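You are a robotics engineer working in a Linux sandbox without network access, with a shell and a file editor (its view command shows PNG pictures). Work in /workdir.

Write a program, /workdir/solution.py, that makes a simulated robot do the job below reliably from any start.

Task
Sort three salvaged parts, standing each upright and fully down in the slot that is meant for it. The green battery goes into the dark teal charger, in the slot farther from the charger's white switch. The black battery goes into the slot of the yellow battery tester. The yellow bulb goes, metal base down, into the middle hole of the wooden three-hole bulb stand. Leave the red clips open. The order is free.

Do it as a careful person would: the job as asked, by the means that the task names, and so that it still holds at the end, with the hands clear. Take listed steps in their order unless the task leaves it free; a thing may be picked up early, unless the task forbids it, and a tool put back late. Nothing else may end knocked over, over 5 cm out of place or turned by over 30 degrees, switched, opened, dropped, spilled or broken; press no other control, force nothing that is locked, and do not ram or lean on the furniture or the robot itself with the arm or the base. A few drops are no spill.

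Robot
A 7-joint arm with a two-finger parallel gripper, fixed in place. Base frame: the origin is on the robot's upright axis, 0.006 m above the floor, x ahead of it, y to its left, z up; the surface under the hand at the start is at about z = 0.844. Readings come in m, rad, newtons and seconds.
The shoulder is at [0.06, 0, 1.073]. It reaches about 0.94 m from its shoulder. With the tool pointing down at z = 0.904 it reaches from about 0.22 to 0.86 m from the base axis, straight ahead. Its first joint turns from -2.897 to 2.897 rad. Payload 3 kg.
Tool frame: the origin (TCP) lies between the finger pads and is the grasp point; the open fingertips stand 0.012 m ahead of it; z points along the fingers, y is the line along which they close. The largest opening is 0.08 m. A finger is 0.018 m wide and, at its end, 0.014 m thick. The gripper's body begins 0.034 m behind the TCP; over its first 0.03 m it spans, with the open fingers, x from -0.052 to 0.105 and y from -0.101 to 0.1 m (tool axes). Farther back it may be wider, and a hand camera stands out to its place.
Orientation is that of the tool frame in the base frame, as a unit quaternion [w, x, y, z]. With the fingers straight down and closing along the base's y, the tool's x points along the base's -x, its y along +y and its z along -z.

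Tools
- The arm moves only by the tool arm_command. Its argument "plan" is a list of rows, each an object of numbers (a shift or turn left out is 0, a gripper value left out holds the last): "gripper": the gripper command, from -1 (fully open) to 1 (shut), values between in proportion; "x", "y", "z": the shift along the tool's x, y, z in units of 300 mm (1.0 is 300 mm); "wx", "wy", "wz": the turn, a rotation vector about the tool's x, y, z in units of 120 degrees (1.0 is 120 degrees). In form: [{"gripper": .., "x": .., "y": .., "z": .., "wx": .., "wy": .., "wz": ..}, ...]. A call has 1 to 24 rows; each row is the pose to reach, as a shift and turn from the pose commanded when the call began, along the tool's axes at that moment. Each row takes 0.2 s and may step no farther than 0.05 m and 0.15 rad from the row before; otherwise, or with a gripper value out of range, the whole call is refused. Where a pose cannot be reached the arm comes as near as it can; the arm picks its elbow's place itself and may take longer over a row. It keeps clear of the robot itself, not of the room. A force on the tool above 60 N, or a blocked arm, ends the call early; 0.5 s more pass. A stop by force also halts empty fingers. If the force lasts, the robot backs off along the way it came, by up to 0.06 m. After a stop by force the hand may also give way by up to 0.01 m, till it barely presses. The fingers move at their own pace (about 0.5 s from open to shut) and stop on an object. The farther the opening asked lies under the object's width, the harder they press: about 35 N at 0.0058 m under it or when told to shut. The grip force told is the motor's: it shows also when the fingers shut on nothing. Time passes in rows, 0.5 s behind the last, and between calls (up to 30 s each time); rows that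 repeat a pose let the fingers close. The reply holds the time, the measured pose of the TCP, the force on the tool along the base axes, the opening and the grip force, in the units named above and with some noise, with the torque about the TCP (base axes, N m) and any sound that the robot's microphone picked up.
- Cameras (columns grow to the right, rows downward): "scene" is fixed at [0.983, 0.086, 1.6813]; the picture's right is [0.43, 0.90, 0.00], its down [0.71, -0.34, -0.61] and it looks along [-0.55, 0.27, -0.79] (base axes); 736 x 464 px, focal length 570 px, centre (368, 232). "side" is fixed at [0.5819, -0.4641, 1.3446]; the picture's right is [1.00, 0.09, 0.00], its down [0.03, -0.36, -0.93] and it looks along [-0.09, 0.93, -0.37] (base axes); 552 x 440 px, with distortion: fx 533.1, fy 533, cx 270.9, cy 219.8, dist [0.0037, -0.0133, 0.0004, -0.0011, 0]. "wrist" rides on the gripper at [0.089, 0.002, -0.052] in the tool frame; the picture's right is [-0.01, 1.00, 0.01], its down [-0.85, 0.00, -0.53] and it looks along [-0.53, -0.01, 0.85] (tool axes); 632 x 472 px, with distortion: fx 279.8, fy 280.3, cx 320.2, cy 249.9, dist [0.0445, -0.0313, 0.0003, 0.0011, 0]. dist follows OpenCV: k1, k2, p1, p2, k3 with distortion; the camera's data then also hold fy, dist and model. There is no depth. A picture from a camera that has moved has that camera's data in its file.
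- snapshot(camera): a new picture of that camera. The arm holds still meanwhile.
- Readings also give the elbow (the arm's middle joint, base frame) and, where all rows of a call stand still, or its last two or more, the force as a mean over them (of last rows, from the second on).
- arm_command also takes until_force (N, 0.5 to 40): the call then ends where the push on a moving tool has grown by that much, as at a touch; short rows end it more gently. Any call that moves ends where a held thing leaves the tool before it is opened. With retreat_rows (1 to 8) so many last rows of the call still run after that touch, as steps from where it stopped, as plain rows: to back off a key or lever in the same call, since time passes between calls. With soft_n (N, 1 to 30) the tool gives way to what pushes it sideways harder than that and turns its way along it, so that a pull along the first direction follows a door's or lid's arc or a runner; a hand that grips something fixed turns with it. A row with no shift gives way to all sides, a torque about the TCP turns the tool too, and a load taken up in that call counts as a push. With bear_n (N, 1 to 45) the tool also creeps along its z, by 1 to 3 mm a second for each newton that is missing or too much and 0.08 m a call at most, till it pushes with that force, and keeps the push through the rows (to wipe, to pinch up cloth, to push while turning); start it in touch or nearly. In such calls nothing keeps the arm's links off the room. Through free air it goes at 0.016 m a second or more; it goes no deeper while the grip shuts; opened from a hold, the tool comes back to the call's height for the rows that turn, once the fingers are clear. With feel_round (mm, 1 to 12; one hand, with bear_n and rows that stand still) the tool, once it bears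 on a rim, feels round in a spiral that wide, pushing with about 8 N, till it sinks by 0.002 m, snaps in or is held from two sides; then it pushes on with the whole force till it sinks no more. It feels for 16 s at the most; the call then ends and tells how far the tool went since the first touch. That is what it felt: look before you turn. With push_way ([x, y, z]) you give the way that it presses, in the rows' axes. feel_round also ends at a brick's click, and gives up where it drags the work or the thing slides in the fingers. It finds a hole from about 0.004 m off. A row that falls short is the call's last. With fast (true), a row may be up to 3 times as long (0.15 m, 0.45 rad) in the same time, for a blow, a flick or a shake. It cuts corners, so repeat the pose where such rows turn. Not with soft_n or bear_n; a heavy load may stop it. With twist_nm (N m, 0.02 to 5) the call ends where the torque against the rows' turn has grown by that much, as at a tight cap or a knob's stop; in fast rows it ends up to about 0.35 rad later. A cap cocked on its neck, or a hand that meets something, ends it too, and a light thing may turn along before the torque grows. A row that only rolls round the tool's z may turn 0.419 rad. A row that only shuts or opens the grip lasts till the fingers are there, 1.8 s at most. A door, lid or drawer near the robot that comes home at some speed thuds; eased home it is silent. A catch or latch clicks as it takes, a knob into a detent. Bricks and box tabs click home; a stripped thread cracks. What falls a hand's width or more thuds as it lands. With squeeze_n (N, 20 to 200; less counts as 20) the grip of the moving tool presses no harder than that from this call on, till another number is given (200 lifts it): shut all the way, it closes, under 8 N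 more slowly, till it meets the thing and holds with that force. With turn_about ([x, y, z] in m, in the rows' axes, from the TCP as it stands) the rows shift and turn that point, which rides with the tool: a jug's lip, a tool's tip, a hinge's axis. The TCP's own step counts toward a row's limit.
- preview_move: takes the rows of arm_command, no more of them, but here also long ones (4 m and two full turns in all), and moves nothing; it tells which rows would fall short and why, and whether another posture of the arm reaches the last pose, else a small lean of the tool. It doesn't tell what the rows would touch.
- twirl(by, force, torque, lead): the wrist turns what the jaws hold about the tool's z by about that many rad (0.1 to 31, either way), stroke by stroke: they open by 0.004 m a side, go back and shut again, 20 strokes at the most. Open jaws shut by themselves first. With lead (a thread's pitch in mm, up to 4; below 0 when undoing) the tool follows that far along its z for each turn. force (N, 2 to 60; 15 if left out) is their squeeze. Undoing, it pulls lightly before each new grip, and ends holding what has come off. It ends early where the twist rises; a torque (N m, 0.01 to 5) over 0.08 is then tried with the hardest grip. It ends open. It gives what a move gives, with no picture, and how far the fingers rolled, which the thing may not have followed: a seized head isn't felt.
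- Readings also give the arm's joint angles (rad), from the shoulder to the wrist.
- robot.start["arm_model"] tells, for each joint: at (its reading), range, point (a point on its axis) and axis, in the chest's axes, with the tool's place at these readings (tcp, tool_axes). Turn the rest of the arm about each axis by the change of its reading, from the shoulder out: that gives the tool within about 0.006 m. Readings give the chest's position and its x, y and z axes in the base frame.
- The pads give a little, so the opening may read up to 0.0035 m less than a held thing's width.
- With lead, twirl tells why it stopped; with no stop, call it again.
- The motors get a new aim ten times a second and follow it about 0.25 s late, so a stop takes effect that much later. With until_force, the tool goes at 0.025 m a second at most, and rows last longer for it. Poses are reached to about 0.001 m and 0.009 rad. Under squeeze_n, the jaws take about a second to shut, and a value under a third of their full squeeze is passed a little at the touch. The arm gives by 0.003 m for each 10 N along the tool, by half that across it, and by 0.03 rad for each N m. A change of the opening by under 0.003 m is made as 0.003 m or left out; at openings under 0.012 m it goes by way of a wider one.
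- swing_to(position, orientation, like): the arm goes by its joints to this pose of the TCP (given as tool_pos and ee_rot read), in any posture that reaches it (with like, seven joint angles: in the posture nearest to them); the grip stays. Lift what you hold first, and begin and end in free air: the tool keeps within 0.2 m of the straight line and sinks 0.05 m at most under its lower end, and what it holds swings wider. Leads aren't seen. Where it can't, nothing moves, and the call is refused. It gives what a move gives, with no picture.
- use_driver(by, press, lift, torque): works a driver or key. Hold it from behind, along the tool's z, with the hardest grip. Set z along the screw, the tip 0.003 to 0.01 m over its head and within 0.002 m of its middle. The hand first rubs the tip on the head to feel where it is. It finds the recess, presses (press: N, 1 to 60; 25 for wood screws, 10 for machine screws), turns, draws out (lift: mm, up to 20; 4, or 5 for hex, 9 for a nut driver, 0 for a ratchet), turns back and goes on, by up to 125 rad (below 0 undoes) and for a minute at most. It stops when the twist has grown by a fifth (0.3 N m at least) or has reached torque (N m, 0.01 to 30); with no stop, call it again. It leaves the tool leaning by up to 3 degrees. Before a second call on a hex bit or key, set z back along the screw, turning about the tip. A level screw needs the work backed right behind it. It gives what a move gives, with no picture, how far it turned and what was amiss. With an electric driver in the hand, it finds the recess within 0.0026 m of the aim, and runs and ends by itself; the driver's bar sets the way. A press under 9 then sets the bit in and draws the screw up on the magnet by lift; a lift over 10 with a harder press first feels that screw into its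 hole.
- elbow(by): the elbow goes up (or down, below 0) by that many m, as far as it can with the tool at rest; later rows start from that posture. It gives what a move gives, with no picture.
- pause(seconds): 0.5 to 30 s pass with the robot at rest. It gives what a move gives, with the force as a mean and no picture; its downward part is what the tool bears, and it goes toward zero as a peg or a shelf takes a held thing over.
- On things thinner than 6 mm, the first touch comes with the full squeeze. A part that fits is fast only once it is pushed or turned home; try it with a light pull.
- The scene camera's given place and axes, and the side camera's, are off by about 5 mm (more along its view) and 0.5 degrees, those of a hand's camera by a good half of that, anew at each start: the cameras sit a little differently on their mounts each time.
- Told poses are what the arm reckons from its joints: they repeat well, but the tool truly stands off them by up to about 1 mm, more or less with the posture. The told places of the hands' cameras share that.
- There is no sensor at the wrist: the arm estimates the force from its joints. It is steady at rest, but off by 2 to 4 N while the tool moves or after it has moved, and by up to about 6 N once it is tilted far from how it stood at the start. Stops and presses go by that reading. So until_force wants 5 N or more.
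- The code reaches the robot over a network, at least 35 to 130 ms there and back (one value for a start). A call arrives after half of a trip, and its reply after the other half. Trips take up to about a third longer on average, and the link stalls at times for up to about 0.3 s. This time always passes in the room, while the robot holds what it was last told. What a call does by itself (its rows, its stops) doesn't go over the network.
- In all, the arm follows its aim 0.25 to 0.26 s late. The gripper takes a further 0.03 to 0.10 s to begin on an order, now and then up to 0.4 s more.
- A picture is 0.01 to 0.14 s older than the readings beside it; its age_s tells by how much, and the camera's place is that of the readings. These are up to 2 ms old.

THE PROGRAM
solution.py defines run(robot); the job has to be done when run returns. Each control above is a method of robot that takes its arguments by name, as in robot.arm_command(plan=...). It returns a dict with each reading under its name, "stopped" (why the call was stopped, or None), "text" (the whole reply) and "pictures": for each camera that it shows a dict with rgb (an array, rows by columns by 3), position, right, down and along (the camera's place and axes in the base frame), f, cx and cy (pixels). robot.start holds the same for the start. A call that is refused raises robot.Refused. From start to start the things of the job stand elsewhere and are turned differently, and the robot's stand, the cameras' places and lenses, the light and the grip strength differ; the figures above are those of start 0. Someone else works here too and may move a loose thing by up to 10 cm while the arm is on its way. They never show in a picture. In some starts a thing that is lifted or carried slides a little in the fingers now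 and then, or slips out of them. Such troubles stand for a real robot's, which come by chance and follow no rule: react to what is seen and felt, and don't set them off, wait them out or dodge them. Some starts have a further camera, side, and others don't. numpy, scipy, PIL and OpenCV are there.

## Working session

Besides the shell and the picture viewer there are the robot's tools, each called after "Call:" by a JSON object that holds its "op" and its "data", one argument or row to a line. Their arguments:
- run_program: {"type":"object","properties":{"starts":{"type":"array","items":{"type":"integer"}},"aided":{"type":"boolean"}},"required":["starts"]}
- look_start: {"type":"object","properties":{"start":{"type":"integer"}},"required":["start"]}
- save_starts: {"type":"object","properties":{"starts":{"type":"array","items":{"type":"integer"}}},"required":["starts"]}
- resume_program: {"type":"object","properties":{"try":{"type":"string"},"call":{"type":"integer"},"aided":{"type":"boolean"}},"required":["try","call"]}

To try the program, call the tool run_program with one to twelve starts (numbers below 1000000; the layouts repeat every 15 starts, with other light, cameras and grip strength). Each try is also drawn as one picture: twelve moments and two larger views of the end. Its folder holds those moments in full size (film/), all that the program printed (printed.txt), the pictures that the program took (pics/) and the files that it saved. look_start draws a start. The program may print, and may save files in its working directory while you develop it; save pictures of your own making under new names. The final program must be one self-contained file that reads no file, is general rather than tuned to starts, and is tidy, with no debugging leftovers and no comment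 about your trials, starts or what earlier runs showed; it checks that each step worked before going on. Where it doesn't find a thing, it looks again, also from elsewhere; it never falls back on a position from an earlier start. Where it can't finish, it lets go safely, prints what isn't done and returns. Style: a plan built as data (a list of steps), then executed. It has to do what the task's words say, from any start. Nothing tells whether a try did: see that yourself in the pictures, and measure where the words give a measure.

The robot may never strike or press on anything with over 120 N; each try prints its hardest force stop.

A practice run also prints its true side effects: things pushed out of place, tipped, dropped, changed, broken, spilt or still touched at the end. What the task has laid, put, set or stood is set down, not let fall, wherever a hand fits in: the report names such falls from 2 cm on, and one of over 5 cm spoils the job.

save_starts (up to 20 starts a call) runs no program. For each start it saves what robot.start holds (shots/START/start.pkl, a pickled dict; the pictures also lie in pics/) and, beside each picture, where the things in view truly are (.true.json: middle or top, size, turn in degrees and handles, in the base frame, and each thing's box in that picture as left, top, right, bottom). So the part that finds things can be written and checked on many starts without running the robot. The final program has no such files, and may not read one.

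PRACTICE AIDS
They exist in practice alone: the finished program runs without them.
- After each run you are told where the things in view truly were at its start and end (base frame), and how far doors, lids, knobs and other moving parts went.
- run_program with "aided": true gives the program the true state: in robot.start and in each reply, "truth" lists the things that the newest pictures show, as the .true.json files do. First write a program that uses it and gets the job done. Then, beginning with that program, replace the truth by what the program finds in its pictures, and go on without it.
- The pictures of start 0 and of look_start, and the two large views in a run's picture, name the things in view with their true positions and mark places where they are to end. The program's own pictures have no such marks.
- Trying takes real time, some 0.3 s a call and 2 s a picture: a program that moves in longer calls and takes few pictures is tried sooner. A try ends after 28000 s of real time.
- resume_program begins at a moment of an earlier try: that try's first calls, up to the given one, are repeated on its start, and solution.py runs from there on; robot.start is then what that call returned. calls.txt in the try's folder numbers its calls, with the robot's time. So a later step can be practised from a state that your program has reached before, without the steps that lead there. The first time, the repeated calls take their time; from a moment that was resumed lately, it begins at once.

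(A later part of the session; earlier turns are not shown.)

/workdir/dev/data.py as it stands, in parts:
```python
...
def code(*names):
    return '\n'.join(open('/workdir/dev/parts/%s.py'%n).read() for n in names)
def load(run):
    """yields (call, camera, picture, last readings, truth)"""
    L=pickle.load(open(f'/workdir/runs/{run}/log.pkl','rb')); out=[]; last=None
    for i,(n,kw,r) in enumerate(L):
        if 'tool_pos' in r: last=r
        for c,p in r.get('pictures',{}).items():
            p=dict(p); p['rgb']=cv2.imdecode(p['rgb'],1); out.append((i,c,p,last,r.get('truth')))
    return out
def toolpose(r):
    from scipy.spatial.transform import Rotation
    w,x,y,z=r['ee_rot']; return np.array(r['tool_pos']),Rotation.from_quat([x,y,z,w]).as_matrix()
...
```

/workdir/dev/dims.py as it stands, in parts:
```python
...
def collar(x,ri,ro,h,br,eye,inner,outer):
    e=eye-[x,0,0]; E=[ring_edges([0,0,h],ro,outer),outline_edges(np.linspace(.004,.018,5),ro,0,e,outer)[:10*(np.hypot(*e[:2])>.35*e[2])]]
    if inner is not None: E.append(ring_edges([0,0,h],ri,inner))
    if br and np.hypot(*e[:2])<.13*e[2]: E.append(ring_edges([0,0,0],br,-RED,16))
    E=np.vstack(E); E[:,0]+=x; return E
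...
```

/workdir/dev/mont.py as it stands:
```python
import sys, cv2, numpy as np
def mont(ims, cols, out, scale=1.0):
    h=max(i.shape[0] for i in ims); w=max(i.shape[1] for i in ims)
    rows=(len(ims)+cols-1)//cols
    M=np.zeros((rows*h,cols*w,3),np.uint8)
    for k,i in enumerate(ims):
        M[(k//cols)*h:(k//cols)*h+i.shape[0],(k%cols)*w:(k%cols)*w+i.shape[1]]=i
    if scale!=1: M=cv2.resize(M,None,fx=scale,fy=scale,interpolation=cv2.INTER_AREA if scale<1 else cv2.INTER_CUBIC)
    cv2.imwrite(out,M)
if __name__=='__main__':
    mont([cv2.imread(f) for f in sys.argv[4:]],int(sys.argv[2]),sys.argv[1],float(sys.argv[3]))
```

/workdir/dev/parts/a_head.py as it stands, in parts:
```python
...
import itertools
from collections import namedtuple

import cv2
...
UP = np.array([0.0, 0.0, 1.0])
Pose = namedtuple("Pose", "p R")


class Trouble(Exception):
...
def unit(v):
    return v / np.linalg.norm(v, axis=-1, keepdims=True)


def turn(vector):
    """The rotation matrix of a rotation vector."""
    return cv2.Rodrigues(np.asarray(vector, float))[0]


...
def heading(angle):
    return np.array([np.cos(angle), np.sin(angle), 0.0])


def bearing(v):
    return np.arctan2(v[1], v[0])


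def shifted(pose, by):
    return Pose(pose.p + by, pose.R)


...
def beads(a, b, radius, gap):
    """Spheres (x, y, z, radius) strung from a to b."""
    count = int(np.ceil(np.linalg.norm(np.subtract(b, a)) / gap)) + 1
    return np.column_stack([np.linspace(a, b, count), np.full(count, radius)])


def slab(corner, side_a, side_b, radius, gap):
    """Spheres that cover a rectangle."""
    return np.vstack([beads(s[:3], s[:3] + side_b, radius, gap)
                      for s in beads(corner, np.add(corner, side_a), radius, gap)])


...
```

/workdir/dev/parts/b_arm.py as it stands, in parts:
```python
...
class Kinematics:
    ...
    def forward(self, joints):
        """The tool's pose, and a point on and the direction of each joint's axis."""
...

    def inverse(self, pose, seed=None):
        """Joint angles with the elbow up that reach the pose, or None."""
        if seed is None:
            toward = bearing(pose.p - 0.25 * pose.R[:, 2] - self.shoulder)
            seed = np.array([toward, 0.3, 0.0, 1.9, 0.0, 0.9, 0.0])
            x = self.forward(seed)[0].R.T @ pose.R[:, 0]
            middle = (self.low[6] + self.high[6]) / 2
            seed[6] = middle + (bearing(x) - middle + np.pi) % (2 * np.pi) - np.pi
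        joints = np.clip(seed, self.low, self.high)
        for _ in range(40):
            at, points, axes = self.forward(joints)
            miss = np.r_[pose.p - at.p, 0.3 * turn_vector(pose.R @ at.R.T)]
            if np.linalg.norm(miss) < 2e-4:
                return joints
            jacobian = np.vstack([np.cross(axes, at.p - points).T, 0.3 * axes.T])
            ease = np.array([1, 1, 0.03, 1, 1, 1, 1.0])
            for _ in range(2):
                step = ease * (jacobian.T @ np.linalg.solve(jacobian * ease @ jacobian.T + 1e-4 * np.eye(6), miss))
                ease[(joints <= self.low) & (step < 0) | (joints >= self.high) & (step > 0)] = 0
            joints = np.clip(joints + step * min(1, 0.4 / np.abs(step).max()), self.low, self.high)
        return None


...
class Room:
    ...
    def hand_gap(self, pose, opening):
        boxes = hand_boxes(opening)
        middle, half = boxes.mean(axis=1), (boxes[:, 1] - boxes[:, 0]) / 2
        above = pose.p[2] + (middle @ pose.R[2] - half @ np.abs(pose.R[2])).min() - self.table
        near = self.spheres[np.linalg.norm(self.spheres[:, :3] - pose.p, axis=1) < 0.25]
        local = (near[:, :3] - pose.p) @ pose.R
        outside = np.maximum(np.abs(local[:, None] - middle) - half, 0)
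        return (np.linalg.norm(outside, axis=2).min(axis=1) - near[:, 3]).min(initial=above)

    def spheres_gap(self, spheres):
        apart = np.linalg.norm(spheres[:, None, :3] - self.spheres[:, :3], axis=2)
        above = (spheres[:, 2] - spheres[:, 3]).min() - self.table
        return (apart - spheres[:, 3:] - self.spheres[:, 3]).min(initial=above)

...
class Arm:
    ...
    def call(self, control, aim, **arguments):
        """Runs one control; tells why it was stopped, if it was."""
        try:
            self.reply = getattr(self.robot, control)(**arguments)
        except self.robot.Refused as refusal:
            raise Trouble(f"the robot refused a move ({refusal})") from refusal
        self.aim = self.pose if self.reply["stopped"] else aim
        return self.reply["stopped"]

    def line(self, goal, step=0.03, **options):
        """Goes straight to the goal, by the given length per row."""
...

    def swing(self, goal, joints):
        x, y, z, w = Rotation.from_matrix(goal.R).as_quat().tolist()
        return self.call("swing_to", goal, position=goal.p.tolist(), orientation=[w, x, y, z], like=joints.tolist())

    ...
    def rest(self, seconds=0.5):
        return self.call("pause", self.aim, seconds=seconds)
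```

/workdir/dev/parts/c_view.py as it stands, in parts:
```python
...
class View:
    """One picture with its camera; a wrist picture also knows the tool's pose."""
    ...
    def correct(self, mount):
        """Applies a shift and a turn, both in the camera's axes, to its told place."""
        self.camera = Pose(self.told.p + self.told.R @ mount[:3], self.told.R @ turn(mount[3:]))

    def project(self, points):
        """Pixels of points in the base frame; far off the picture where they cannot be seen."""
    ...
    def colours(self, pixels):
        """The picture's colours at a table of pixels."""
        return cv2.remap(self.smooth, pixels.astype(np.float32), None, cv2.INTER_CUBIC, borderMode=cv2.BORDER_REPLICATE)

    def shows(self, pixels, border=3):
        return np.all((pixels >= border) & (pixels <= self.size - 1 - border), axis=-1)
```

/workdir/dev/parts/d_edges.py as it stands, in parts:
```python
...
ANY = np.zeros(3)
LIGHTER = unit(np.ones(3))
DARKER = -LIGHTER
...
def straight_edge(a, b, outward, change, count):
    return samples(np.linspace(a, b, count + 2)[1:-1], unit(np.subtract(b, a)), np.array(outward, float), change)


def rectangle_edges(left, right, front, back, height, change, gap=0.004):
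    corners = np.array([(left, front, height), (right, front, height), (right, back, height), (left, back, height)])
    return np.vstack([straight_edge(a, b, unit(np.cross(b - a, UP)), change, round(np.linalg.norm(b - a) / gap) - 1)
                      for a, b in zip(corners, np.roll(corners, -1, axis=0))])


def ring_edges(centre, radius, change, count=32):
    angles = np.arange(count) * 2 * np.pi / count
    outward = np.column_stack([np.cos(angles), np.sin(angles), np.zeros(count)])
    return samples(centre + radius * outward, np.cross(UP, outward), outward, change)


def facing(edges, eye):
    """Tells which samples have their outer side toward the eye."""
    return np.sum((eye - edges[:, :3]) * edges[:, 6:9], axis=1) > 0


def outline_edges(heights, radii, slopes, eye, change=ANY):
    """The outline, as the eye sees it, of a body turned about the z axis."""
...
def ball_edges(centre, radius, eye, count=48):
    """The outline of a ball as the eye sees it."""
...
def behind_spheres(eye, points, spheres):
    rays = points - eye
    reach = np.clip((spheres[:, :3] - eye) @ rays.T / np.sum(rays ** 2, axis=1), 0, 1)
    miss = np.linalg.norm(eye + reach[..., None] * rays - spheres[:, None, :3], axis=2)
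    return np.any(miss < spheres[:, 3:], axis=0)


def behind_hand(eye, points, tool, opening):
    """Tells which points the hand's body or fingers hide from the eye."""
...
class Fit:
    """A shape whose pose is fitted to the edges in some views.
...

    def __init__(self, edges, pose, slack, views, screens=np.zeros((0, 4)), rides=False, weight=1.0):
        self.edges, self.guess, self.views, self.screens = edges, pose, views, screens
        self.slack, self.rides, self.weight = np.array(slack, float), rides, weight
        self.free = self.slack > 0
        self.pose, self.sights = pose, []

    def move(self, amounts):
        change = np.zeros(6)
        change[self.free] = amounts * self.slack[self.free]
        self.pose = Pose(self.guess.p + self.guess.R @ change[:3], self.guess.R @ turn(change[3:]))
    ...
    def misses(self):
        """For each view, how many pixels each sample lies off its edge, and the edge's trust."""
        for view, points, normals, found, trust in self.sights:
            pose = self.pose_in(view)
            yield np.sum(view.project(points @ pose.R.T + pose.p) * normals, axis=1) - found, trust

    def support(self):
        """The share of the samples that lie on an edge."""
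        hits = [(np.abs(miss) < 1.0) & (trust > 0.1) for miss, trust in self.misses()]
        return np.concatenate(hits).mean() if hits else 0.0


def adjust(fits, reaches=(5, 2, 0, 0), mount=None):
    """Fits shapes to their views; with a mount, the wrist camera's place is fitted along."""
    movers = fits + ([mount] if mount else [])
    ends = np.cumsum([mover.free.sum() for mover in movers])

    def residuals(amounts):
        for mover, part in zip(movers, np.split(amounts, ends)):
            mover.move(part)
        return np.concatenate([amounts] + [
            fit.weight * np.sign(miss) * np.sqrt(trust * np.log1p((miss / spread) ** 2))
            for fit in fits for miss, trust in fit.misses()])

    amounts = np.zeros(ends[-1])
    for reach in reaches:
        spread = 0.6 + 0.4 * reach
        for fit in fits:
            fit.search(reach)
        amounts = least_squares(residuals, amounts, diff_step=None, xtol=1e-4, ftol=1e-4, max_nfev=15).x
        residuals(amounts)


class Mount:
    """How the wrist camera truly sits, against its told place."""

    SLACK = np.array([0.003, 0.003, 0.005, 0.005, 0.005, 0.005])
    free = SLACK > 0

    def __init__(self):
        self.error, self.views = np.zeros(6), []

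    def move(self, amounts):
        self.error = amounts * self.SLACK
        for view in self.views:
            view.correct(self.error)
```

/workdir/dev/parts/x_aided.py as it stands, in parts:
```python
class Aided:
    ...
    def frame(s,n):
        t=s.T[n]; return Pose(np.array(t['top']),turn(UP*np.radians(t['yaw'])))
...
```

View /workdir/dev/m1.png

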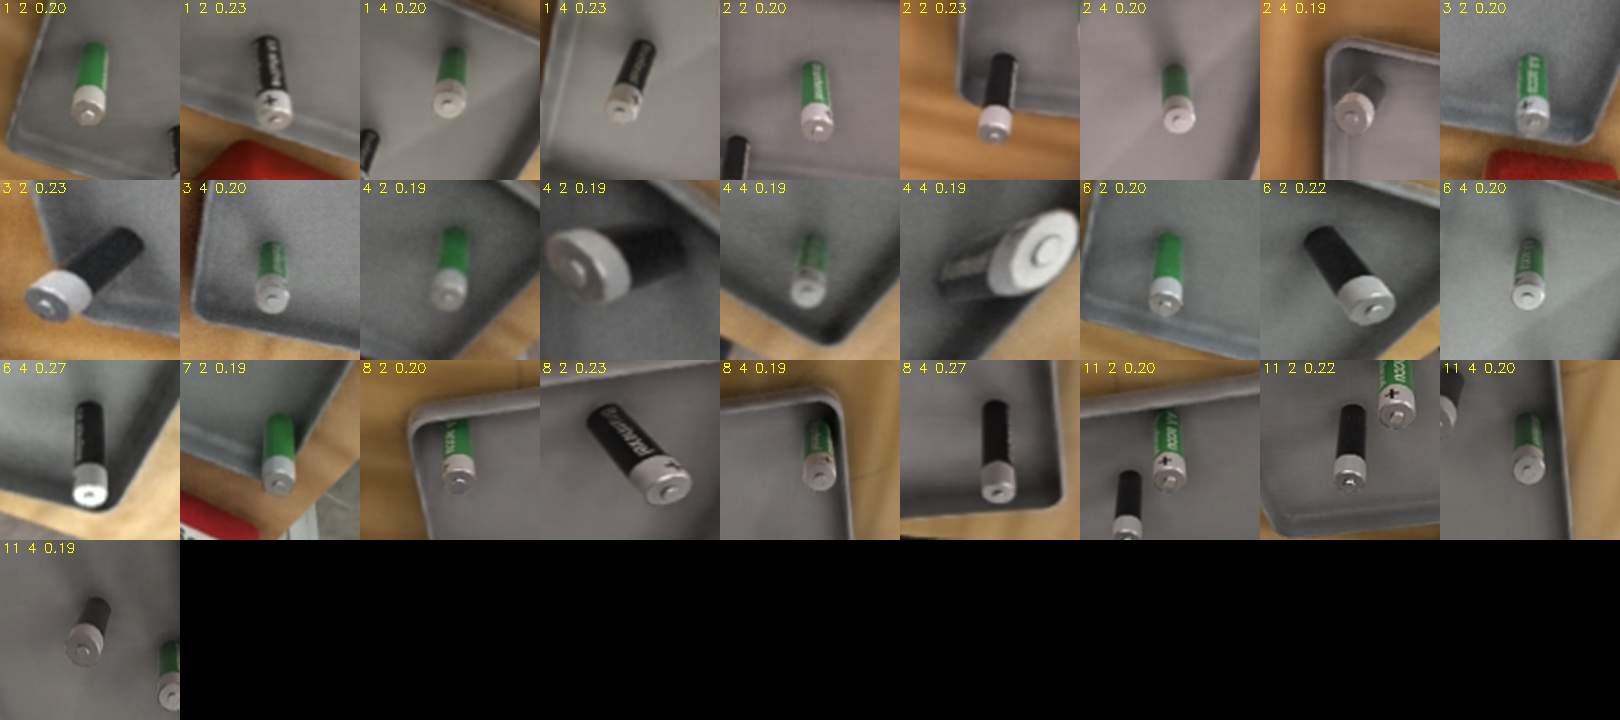

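```bash
cd /workdir/dev; python3 - <<'E'
import re
# ---- arm
s=open('parts/b_arm.py').read()
a=s.index('    def inverse(self'); b=s.index('        joints = np.clip(seed')
s=s[:a]+'''    def posture(self, pose):
        """Joint angles that reach the pose with the elbow as upright as may be, or None."""
        wrist = pose.p - 0.25 * pose.R[:, 2] - self.shoulder
        middle = (self.low[6] + self.high[6]) / 2
        for swivel in (0.0, 0.6, -0.6):
            seed = np.array([bearing(wrist) - swivel, 0.3, swivel, 1.9, 0.0, 0.9, 0.0])
            x = self.forward(seed)[0].R.T @ pose.R[:, 0]
            seed[6] = middle + wrapped(bearing(x) - middle)
            joints = self.inverse(pose, seed)
            if joints is not None:
                return joints
        return None

    def inverse(self, pose, seed):
        """Joint angles near the seed that reach the pose, or None."""
'''+s[b:]
s=s.replace("for _ in range(40):","for _ in range(25):")
s=s.replace('''        self.aim = self.pose if self.reply["stopped"] else aim
        return self.reply["stopped"]
''','''        self.aim = self.pose if self.reply["stopped"] else aim
        return self.reply["stopped"]
''')
s=s.replace('''    def swing(self''','''    def feel(self, goal, force):
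        """Shifts slowly to the goal; tells whether that much force stopped it on the way."""
        start = self.aim
        stopped = self.line(goal, step=0.004, until_force=force)
        if stopped:
            way = unit(goal.p - start.p)
            self.aim = Pose(start.p + way * (way @ (self.pose.p - start.p)), goal.R)
        return bool(stopped)

    def swing(self''')
open('parts/b_arm.py','w').write(s)
s=open('parts/a_head.py').read()
s=s.replace('''def shifted(''','''def wrapped(angle):
    return (angle + np.pi) % (2 * np.pi) - np.pi


def apart(a, b):
    return np.linalg.norm(a - b, axis=-1)


def axes_along(axis):
    """The least turn that takes the z axis to the given one."""
    return Rotation.align_vectors([axis], [UP])[0].as_matrix()


def shifted(''').replace("from collections import namedtuple\n","from collections import Counter, namedtuple\nfrom functools import partial\n")
s=s.replace('Pose = namedtuple("Pose", "p R")\n','Pose = namedtuple("Pose", "p R")\nNO_SPHERES = np.zeros((0, 4))\n')
open('parts/a_head.py','w').write(s)
s=open('parts/b_arm.py').read()
s=s.replace('''        apart = np.linalg.norm(spheres[:, None, :3] - self.spheres[:, :3], axis=2)
''','''        between = apart(spheres[:, None, :3], self.spheres[:, :3])
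''').replace("(apart - spheres[:, 3:]","(between - spheres[:, 3:]").replace("np.linalg.norm(self.spheres[:, :3] - pose.p, axis=1)","apart(self.spheres[:, :3], pose.p)")
open('parts/b_arm.py','w').write(s)
# ---- edges: persistent amounts
s=open('parts/d_edges.py').read()
s=s.replace("screens=np.zeros((0, 4))","screens=NO_SPHERES")
s=s.replace('''        self.pose, self.sights = pose, []

    def move(self, amounts):
        change = np.zeros(6)
''','''        self.pose, self.amounts, self.sights = pose, np.zeros(self.free.sum()), []

    def move(self, amounts):
        self.amounts, change = amounts, np.zeros(6)
''')
s=s.replace("ends = np.cumsum([mover.free.sum() for mover in movers])","ends = np.cumsum([len(mover.amounts) for mover in movers])")
s=s.replace("    amounts = np.zeros(ends[-1])\n","    amounts = np.concatenate([mover.amounts for mover in movers])\n")
s=s.replace("least_squares(residuals, amounts, diff_step=None, xtol=1e-4, ftol=1e-4, max_nfev=15).x","amounts + least_squares(lambda step: residuals(amounts + step), np.zeros(len(amounts)),\n                                          xtol=1e-4, ftol=1e-4, max_nfev=15).x")
s=s.replace('''    free = SLACK > 0

    def __init__(self):
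        self.error, self.views = np.zeros(6), []

    def move(self, amounts):
        self.error = amounts * self.SLACK
        for view in self.views:
            view.correct(self.error)
''','''
    def __init__(self):
        self.amounts, self.views = np.zeros(6), []

    def add(self, view):
        self.views.append(view)
        view.correct(self.amounts * self.SLACK)
        return view

    def move(self, amounts):
        self.amounts = amounts
        for view in self.views:
            view.correct(amounts * self.SLACK)
''')
s=s.replace('''        """The share of the samples that lie on an edge."""
        hits = [(np.abs(miss) < 1.0) & (trust > 0.1) for miss, trust in self.misses()]
        return np.concatenate(hits).mean() if hits else 0.0
''','''        """The share of the samples that lie on an edge, in the view where it is least."""
        if len(self.sights) < len(self.views):
            return 0.0
        return min(np.mean((np.abs(miss) < 1.2) & (trust > 0.1)) for miss, trust in self.misses())
''')
open('parts/d_edges.py','w').write(s)
E
cat > parts/e_shapes.py <<'E'
# ---------------------------------------------------------------- what the things are like
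# A holder's origin is the floor of the slot that is to be filled, with y toward its back.
# A part's origin is the point by which it is held, with z toward its top.

COLLAR_HEIGHT = 0.0218
BATTERY_RADIUS, BATTERY_FOOT, BATTERY_CAP, BATTERY_TOP, BATTERY_NUB = 0.00685, -0.042, -0.0048, 0.0062, 0.0085
GLOBE_RADIUS, BULB_FOOT, BULB_BASE_RADIUS = 0.0298, -0.076, 0.013
HOLE_SPACING = 0.066
# Along the charger: the slot to be filled lies at 0, then comes the other slot, then the white switch.
OTHER_SLOT = 0.04
REDDER = unit(np.array([1.0, 0.0, -1.0]))


def finger_edges(side, eye, view):
    """The dark pad of one finger, in the tool frame."""
    front, rear, tip, heel = 0.0089, -0.00835, 0.0094, -0.0057
    edges = np.vstack([
        straight_edge((front, 0.0093, heel), (front, 0.0093, tip), (0, 1, 0), LIGHTER, 10),
        straight_edge((front, 0.002, tip), (front, 0.0093, tip), (0, 0, 1), LIGHTER, 8),
        straight_edge((rear, 0.0083, heel), (front, 0.0083, heel), (0, 1, 0), LIGHTER, 10),
        straight_edge((rear, 0.001, heel), (rear, 0.0083, heel), (-1, 0, 0), LIGHTER, 8),
        straight_edge((front, 0.0142, heel), (front, 0.0142, tip), (0, 1, 0), ANY, 8)])
    edges[:, 1] += view.opening / 2
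    edges[:, [1, 4, 7]] *= side
    return edges


def collar_sides(radius, eye, change):
    slanted = np.hypot(*eye[:2]) > 0.35 * eye[2]
    return outline_edges(np.linspace(0.004, 0.018, 5 if slanted else 0), radius, 0, eye, change)


def collar_edges(x, inner, outer, eye, change):
    edges = np.vstack([ring_edges(COLLAR_HEIGHT * UP, inner, LIGHTER), ring_edges(COLLAR_HEIGHT * UP, outer, change),
                       collar_sides(outer, eye - [x, 0, 0], change)])
    edges[:, 0] += x
    return edges


def charger_edges(eye, view):
    display = rectangle_edges(-0.0147, 0.0606, -0.0581, -0.0339, 0.0004, DARKER, gap=0.003)
    return np.vstack([display] + [collar_edges(x, 0.0093, 0.0116, eye, ANY) for x in (0, OTHER_SLOT)])


def tester_edges(eye, view):
    radius = 0.0115
    top, foot = ring_edges(COLLAR_HEIGHT * UP, radius, REDDER), ring_edges(0 * UP, radius, REDDER)
    near = facing(foot, eye)
    display = rectangle_edges(-0.0311, 0.0311, -0.053, -0.0269, 0.0004, REDDER)
    return np.vstack([display, top[~near], foot[near], collar_sides(radius, eye, REDDER)])


def stand_edges(eye, view):
    board = [straight_edge((-0.09, y, -0.001), (0.09, y, -0.001), (0, np.sign(y), 0), ANY, 24) for y in (0.0373, -0.0373)]
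    return np.vstack(board + [collar_edges(0, 0.0154, 0.0179, eye, DARKER)])


def battery_edges(eye, view):
    foot, cap, top = (ring_edges(height * UP, BATTERY_RADIUS, ANY) for height in (BATTERY_FOOT, BATTERY_CAP, BATTERY_TOP))
    near = facing(foot, eye)
    sides = outline_edges(np.linspace(BATTERY_FOOT + 0.003, BATTERY_TOP - 0.002, 16), BATTERY_RADIUS, 0, eye)
    return np.vstack([sides, top[near | (eye[2] > BATTERY_TOP)], cap[near], foot[near | (eye[2] < BATTERY_FOOT)]])


def bulb_edges(eye, view):
    globe = ball_edges(np.zeros(3), GLOBE_RADIUS, eye, 64)
    foot = ring_edges(BULB_FOOT * UP, BULB_BASE_RADIUS, ANY, 40)
    rise = np.linspace(0.002, 0.018, 7)
    stem = np.vstack([foot[facing(foot, eye)], outline_edges(BULB_FOOT + rise, BULB_BASE_RADIUS, 0, eye),
                      outline_edges(BULB_FOOT + 0.022 + rise, 0.0135 + 0.125 * rise, 0.125, eye)])
    hidden = behind_spheres(eye, stem[:, :3], np.array([[0, 0, 0, GLOBE_RADIUS + 0.001]]))
    return np.vstack([globe[globe[:, 2] > -0.01], stem[~hidden]])


def clear_of_collar(part, eye, view):
    """The edges of a part that show while it stands in a collar."""
    edges = THINGS[part].edges(eye, view)
    return edges[edges[:, 2] > PARTS[part].foot + 0.028]


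def clip_body(x):
    return np.vstack([slab([x - 0.004, 0.0185, 0], [0.008, 0, 0], [0, 0, 0.053], 0.0045, 0.006),
                      slab([x - 0.004, 0.0185, 0.053], [0.008, 0, 0], [0, 0.006, 0.031], 0.0045, 0.006)])


BATTERY_BODY = beads((BATTERY_FOOT + 0.006) * UP, 0.002 * UP, 0.008, 0.007)
BULB_BODY = np.vstack([beads((BULB_FOOT + 0.012) * UP, -0.03 * UP, 0.016, 0.01), [0, 0, -0.012, 0.026], [0, 0, 0, 0.0305]])
CHARGER_BODY = np.vstack([clip_body(0), clip_body(OTHER_SLOT),
                          slab([-0.025, -0.065, -0.012], [0.14, 0, 0], [0, 0.09, 0], 0.01, 0.016)])
TESTER_BODY = np.vstack([clip_body(0), slab([-0.037, -0.09, -0.012], [0.074, 0, 0], [0, 0.11, 0], 0.01, 0.016)])
STAND_BODY = np.vstack([BULB_BODY + [x, 0, -BULB_FOOT, 0] for x in (HOLE_SPACING, -HOLE_SPACING)]
                       + [slab([-0.095, -0.033, -0.008], [0.19, 0, 0], [0, 0.066, 0], 0.005, 0.016)])
RED_BOX_BODY = np.vstack([slab([-0.04, -0.033, z], [0.08, 0, 0], [0, 0.066, 0], 0.012, 0.015) for z in (0.002, -0.03)])
# The charger stands with its back to the wall, under the front of a hanging cabinet.
WALL_BODY = np.vstack([slab([-0.3, 0.17, 0], [1.1, 0, 0], [0, 0, 0.28], 0.03, 0.045),
                       slab([-0.1, 0.05, 0.305], [0.8, 0, 0], [0, 0, 0.36], 0.028, 0.03),
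                       slab([-0.1, 0.09, 0.305], [0.8, 0, 0], [0, 0.04, 0], 0.028, 0.04)])


E
cat > parts/f_find.py <<'E'
# ---------------------------------------------------------------- finding things roughly

WOOD = (190, 145, 85)
# What a box-like thing looks like from above: patches (left, right, front, back in mm; colour),
# the first of which holds the rest.
CHARGER_TOP = [(-28, 118, -68, 28, (48, 66, 73)), (-15, 61, -58, -34, (140, 150, 130)),
               (86, 104, -22, 6, (195, 193, 185)), (-8, 8, -8, 8, (32, 40, 44)), (32, 48, -8, 8, (32, 40, 44))]
TESTER_TOP = [(-41, 41, -94, 22, (190, 140, 35)), (-31, 31, -53, -27, (150, 158, 132)),
              (-25, 25, -46, -34, (115, 122, 104)), (-15, 15, -85, -67, (72, 68, 62)), (-12, 12, -12, 14, (48, 42, 36))]
RED_BOX_TOP = [(-62, 62, -54, 54, (160, 130, 90)), (-46, 46, -38, 38, (140, 28, 22))]
# Heights over the table.
CHARGER_HEIGHT, TESTER_HEIGHT, STAND_HEIGHT, RED_BOX_HEIGHT, LAMP_HEIGHT = 0.034, 0.028, 0.012, 0.06, 0.04
Spot = namedtuple("Spot", "score pose")


def ramp(value, nought, one):
    return np.clip((value - nought) / (one - nought), 0, 1)


def tones(rgb):
    """Lightness, redness and yellowness as logarithms, so that light and colour cast only add."""
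    red, green, blue = np.moveaxis(np.log(np.maximum(rgb, 0) + np.float32(14)), -1, 0)
    return np.stack([(red + green) / 2, red - green, (red + green) / 2 - blue], axis=-1).astype(np.float32)


def greyness(tone):
    return ramp(np.hypot(tone[..., 1] - 0.03, tone[..., 2] - 0.08), 0.35, 0.2)


def tones_at(view, points):
    """The tones at a table of points, and whether the view shows each."""
    pixels = view.project(points)
    seen = view.shows(pixels, 1)
    if view.tool:
        seen[seen] = ~behind_hand(view.camera.p, points[seen], view.tool, view.opening)
    return tones(view.colours(pixels)), seen


def level_grid(centre, reach, cell, height):
    steps = np.arange(-round(reach / cell), round(reach / cell) + 1) * cell
    x, y = np.meshgrid(centre[0] + steps, centre[1] + steps)
    return np.stack([x, y, np.full(x.shape, height)], axis=-1)


def wood_tone(view, table):
    """The usual tone of the table top in this view."""
    plan, seen = tones_at(view, level_grid(view.camera.p, 1.2, 0.02, table))
    plan = plan[seen & (plan[..., 2] > 0.3) & (plan[..., 1] > 0) & (plan[..., 1] < plan[..., 2])]
    return np.median(plan, axis=0) if len(plan) > 10 else tones(np.array(WOOD))


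def best_spots(places, score, axes=np.eye(3), count=4):
    """The best few of the places that lie apart from each other."""
    scores = np.concatenate([np.zeros(0)] + [score(places[k:k + 4000, None]) for k in range(0, len(places), 4000)])
    spots = []
    while len(spots) < count and scores.max(initial=0) > 0.1:
        best = np.argmax(scores)
        spots.append(Spot(scores[best], Pose(places[best], axes)))
        scores[apart(places, places[best]) < 0.04] = 0
    return spots


def spot_top(patches, height, view, table, centre, reach):
    """Where the top of a box-like thing matches the view best."""
    cell = 0.004 if reach > 0.3 else 0.002
    left, right, front, back = patches[0][:4]
    paint = np.zeros((back - front, right - left, 3), np.float32)
    for x0, x1, y0, y1, colour in patches:
        paint[y0 - front:y1 - front, x0 - left:x1 - left] = colour
    size = round((right - left) / 1000 / cell), round((back - front) / 1000 / cell)
    pattern = tones(cv2.resize(cv2.GaussianBlur(paint, (0, 0), 2), size, interpolation=cv2.INTER_AREA))
    pattern -= pattern.mean(axis=(0, 1))
    own_spread = 3 * np.mean(pattern ** 2)

    grid = level_grid(centre, reach + 0.12, cell, table + height)
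    plan, seen = tones_at(view, grid)
    if seen.sum() < size[0] * size[1]:
        return []
    plan[~seen] = np.median(plan[seen], axis=0)
    plan = cv2.GaussianBlur(np.dstack([plan, seen.astype(np.float32)]), (0, 0), 0.002 / cell)
    hull = cv2.convexHull(np.argwhere(seen)[:, ::-1].astype(np.float32))[:, 0]

    def window_mean(image):
        return cv2.blur(image, size, anchor=(0, 0))[:image.shape[0] - size[1] + 1, :image.shape[1] - size[0] + 1]

    def squared(image):
        return np.einsum("ijk,ijk->ij", image, image)

    def match(yaw):
        axes = turn(UP * yaw)
        flat = axes[:2, :2]
        corner = flat @ (hull @ flat).min(axis=0)
        extent = np.maximum(np.ptp(hull @ flat, axis=0).astype(int), size)
        turned = cv2.warpAffine(plan, np.column_stack([flat, corner]), extent.tolist(),
                                flags=cv2.INTER_LINEAR | cv2.WARP_INVERSE_MAP)
        image, means = np.ascontiguousarray(turned[..., :3]), window_mean(turned)
        spread = np.maximum(window_mean(squared(image)) - squared(means[..., :3]), 0.4 * own_spread)
        score = cv2.matchTemplate(image, pattern, cv2.TM_CCORR) / (size[0] * size[1])
        score = score / np.sqrt(own_spread * spread) * (means[..., 3] > 0.8)
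        row, column = np.unravel_index(np.argmax(score), score.shape)
        origin = grid[0, 0, :2] + cell * (corner + flat @ [column - 0.5, row - 0.5]) - flat @ [left, front] / 1000
        return Spot(score[row, column], Pose(np.r_[origin, table + height], axes))

    best = Spot(0, Pose(centre, np.eye(3)))
    for turns in (np.arange(-180, 180, 8), np.arange(-4, 5)):
        best = max(map(match, bearing(best.pose.R[:, 0]) + np.radians(turns)), key=lambda spot: spot.score)
    return [Spot(ramp(best.score, 0.35, 0.85), best.pose)]


def spot_globes(yellow, height, view, table, centre, reach):
    """Round outlines of a bulb's size that are yellow, or else white or grey, inside."""
    wood = wood_tone(view, table)
    angles = np.arange(20)[:, None] * np.pi / 10

    def likeness(tone):
        if yellow:
            return ramp(tone[..., 2] - wood[2], 0.0, 0.2) * ramp(tone[..., 1] - 0.35 * tone[..., 2], 0.2, 0.05)
        return greyness(tone) * ramp(tone[..., 0] - wood[0], -0.8, -0.5)

    def score(middle):
        ahead = unit(middle - view.camera.p)
        across = unit(np.cross(ahead, view.camera.R[:, 1]))
        around = GLOBE_RADIUS * (np.cos(angles) * across + np.sin(angles) * np.cross(ahead, across))
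        inner, seen = tones_at(view, middle + 0.8 * around)
        core, outer = (tones(view.colours(view.project(middle + k * around))) for k in (0.35, 1.2))
        contrast = ramp(np.linalg.norm((inner - outer) * [0.5, 1, 1], axis=2), 0.05, 0.3)
        even = ramp(np.linalg.norm((inner - np.median(inner, axis=1)[:, None]) * [0.4, 1, 0.6], axis=2), 0.35, 0.15)
        return np.mean(contrast * even * likeness(inner) * seen, axis=1) * ramp(likeness(core).mean(axis=1), 0.2, 0.7)

    grid = level_grid(centre, reach, 0.004, table + height)
    tone, seen = tones_at(view, grid)
    return best_spots(grid[seen & (likeness(tone) > 0.2)], score)


def spot_bulb(*where):
    """The yellow bulb in the lamp's socket, in the stand or lying on the table."""
    heights = LAMP_HEIGHT - BULB_FOOT, STAND_HEIGHT - BULB_FOOT, GLOBE_RADIUS
    return [spot for height in heights for spot in spot_globes(True, height, *where)]


def spot_stand(*where):
    """The stand's middle hole lies halfway between the two pale bulbs in it."""
    spots = []
    for a, b in itertools.combinations(spot_globes(False, STAND_HEIGHT - BULB_FOOT, *where), 2):
        spacing = ramp(abs(apart(a.pose.p, b.pose.p) - 2 * HOLE_SPACING), 0.03, 0.012)
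        pose = Pose((a.pose.p + b.pose.p) / 2 + BULB_FOOT * UP, turn(UP * bearing(a.pose.p - b.pose.p)))
        spots.append(Spot(a.score * b.score * spacing, pose))
    return spots


def spot_battery(green, view, table, centre, reach):
    """Green, or else black, rods of a battery's size with a silver end, standing or lying."""
    wood = wood_tone(view, table)

    def depth_of_colour(tone):
        return -2.5 * tone[..., 1] if green else wood[0] - tone[..., 0]

    def likeness(tone):
        if green:
            return ramp(tone[..., 1], -0.03, -0.15) * ramp(tone[..., 2], -0.12, 0.0)
        return ramp(tone[..., 1], -0.2, -0.1) * greyness(tone) * ramp(depth_of_colour(tone), 0.3, 0.7)

    def score(axis, origin):
        side = unit(np.cross(axis, view.camera.p - origin))
        front = origin + 0.006 * np.cross(side, axis)
        rows = front + np.linspace(BATTERY_FOOT + 0.005, BATTERY_CAP - 0.004, 5)[:, None] * axis
        left, *sleeve, right = (tones(view.colours(view.project(rows + k * side)))
                                for k in (-0.0105, -0.0045, 0.0, 0.0045, 0.0105))
        depth = np.median(depth_of_colour(np.array(sleeve)), axis=0)
        narrow = ramp(depth - np.maximum(depth_of_colour(left), depth_of_colour(right)), 0.05, 0.7)
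        cap, seen = tones_at(view, front + np.linspace(BATTERY_CAP + 0.003, BATTERY_TOP - 0.002, 3)[:, None] * axis)
        silver = greyness(cap) * ramp(np.median(depth, axis=1)[:, None] - depth_of_colour(cap), 0.05, 0.7)
        return np.mean(narrow * likeness(np.array(sleeve)).max(axis=0), axis=1) * np.mean(silver * seen, axis=1)

    def spots_along(axes, height):
        grid = level_grid(centre, reach, 0.003 if reach > 0.3 else 0.002, table + height)
        tone, seen = tones_at(view, grid)
        depth = depth_of_colour(tone).astype(np.float32)
        alike = seen & (likeness(tone) > 0.3) & (cv2.morphologyEx(depth, cv2.MORPH_TOPHAT, np.ones((11, 11))) > 0.25)
        middles = grid[ndimage.binary_dilation(alike)]
        return [spot for axis in axes
                for spot in best_spots(middles + 0.02 * axis, partial(score, axis), axes_along(axis), 3)]

    lying = spots_along([heading(angle) for angle in np.radians(np.arange(0, 360, 15))], 0.011) if LYING else []
    return spots_along([UP], 0.025) + sorted(lying, key=lambda spot: -spot.score)[:4]


E
cat > t7.py <<'E'
from data import *
import time
from lib import start,truth
exec(code('a_head','b_arm','c_view','d_edges','e_shapes','f_find'))
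LYING=False
def cal(V):
    M=Mount(); [M.add(v) for v in V]
    F=[Fit(partial(finger_edges,s),Pose(np.zeros(3),np.eye(3)),[0]*6,V,rides=True) for s in(1,-1)]
    adjust(F,(35,10,3,0),M); return M,F
for s in range(1,13):
    A=[a for a in load(f'006_start{s}') if a[0]<5 and a[1]!='side']; T={t['name']:t for a in A for t in a[4]}
    V=[View(p,Pose(*toolpose(l)),l['gripper_width']) if c=='wrist' else View(p) for i,c,p,l,_ in A]
    t=time.time(); M,F=cal(V[1:]); o=f'{s} {(M.amounts*M.SLACK*1e3).round(1)} {F[0].support():.2f} {F[1].support():.2f} {time.time()-t:.1f}s'
    table=T['left charger slot']['top'][2]-.034
    for g,n in((True,'rechargeable battery'),(False,'alkaline battery')):
        X=np.array(T[n]['centre']); o+=' |'; t=time.time()
        for v in V:
            sp=spot_battery(g,v,table,X+[.05,.05,0],.5)
            good=[a.score for a in sp if apart(a.pose.p[:2],X[:2])<.02]; bad=[a.score for a in sp if apart(a.pose.p[:2],X[:2])>=.02]
            o+=' %.2f/%.2f'%(max(good+[0]),max(bad+[0]))
    print(o,'%.1fs'%(time.time()-t))
E
python3 t7.py
```

```text
1 [-0.9  3.  -1.6 -1.5  0.6  0.9] 0.64 0.41 0.3s | 0.00/1.00 0.95/0.00 1.00/0.00 0.94/0.00 | 0.00/0.78 0.38/0.32 0.47/0.47 0.99/0.37 0.6s
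2 [-3.6 -2.3 -6.8  5.2  1.2 -0.8] 0.98 0.77 0.1s | 0.63/0.00 0.00/0.00 1.00/0.00 0.94/0.00 | 0.00/0.47 0.00/0.37 0.75/0.39 0.00/0.32 0.4s
3 [-1.1 -1.   0.9  5.9  1.2  0.4] 0.36 0.27 0.2s | 0.87/0.13 0.98/0.00 0.93/0.00 0.83/0.00 | 0.39/0.77 0.98/0.42 0.85/0.92 0.00/0.49 0.7s
4 [-0.3  0.2  3.1 -1.8  2.3 -3.2] 0.91 0.73 0.3s | 1.00/0.00 0.97/0.00 1.00/0.00 0.44/0.00 | 0.68/0.84 0.89/0.11 0.78/0.20 0.41/0.24 0.4s
5 [-3.1  0.4  3.4  4.6 -2.6  0.8] 0.91 0.98 0.2s | 1.00/0.00 0.97/0.00 0.98/0.00 0.60/0.00 | 0.36/0.51 0.57/0.83 0.69/0.96 0.64/0.77 0.7s
6 [ 0.6 -1.3 -1.4  1.5  0.8  4.6] 0.93 0.68 0.2s | 1.00/0.00 1.00/0.00 1.00/0.00 0.69/0.00 | 1.00/0.54 1.00/0.32 1.00/0.69 0.96/0.27 0.9s
7 [-4.3 -1.6 -0.  -0.9 -4.2  0.6] 0.59 0.64 0.2s | 1.00/0.00 0.98/0.00 1.00/0.00 0.89/0.00 | 0.74/1.00 0.53/0.64 0.00/0.43 0.37/0.43 0.5s
8 [-3.2 -0.6 -3.5  0.6  0.9 -6.3] 0.91 0.36 0.3s | 1.00/0.00 0.80/0.00 0.93/0.00 0.42/0.00 | 0.87/0.48 0.00/0.30 1.00/1.00 1.00/0.56 0.6s
9 [-0.3  0.1 -0.5  4.6  0.1 -2.2] 0.91 0.98 0.2s | 0.42/0.00 1.00/0.15 1.00/0.00 0.62/0.00 | 0.00/0.56 0.79/0.19 0.79/0.52 0.00/0.26 0.6s
10 [ 0.9 -0.5 -0.1  0.9  0.9 -3.5] 0.80 0.93 0.3s | 0.80/0.00 0.98/0.00 1.00/0.00 0.76/0.00 | 1.00/0.30 0.27/0.71 0.31/0.88 0.45/0.39 0.5s
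11 [ 0.3  2.8 -5.7  2.8 -0.3  1.6] 0.82 0.80 0.1s | 0.86/0.00 0.99/0.00 0.91/0.00 0.76/0.00 | 1.00/0.55 0.93/0.68 1.00/0.32 0.72/0.45 0.7s
12 [1.  0.4 3.1 8.5 1.6 5.5] 0.77 0.55 0.3s | 0.85/0.00 1.00/0.00 1.00/0.00 0.97/0.00 | 0.85/0.36 0.80/0.43 0.63/0.51 0.00/0.75 0.6s
```

```bash
cd /workdir/dev; cat > t8.py <<'E'
exec(open('t7.py').read().split('for s in range')[0])
bad=[];miss=[]
def crop(v,X,txt):
    u=v.project(X); w=int(v.focal[0]*.1/((X-v.camera.p)@v.camera.R[:,2])); im=cv2.resize(cv2.getRectSubPix(v.rgb,(w,w),tuple(u))[...,::-1],(130,130),interpolation=cv2.INTER_CUBIC)
    cv2.putText(im,txt,(2,12),0,.45,(0,255,255),1); return im
for s in range(1,13):
    A=[a for a in load(f'006_start{s}') if a[0]<5 and a[1]!='side']; T={t['name']:t for a in A for t in a[4]}
    V=[View(p,Pose(*toolpose(l)),l['gripper_width']) if c=='wrist' else View(p) for i,c,p,l,_ in A]
    M,F=cal(V[1:]); table=T['left charger slot']['top'][2]-.034; X=np.array(T['alkaline battery']['centre'])
    for k,v in enumerate(V):
        sp=spot_battery(False,v,table,X+[.05,.05,0],.5)
        g=max([0]+[a.score for a in sp if apart(a.pose.p[:2],X[:2])<.03])
        if g<.6 and v.shows(v.project(X)): miss.append(crop(v,X,f'M{s} {k} {g:.2f}'))
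        bad+=[crop(v,a.pose.p-.017*UP,f'{s} {k} {a.score:.2f}') for a in sp if apart(a.pose.p[:2],X[:2])>=.03 and a.score>.5]
print(len(miss),len(bad)); mont((miss+bad)[:48],12,'m1.png')
E
python3 t8.py
```

```text
16 30
```

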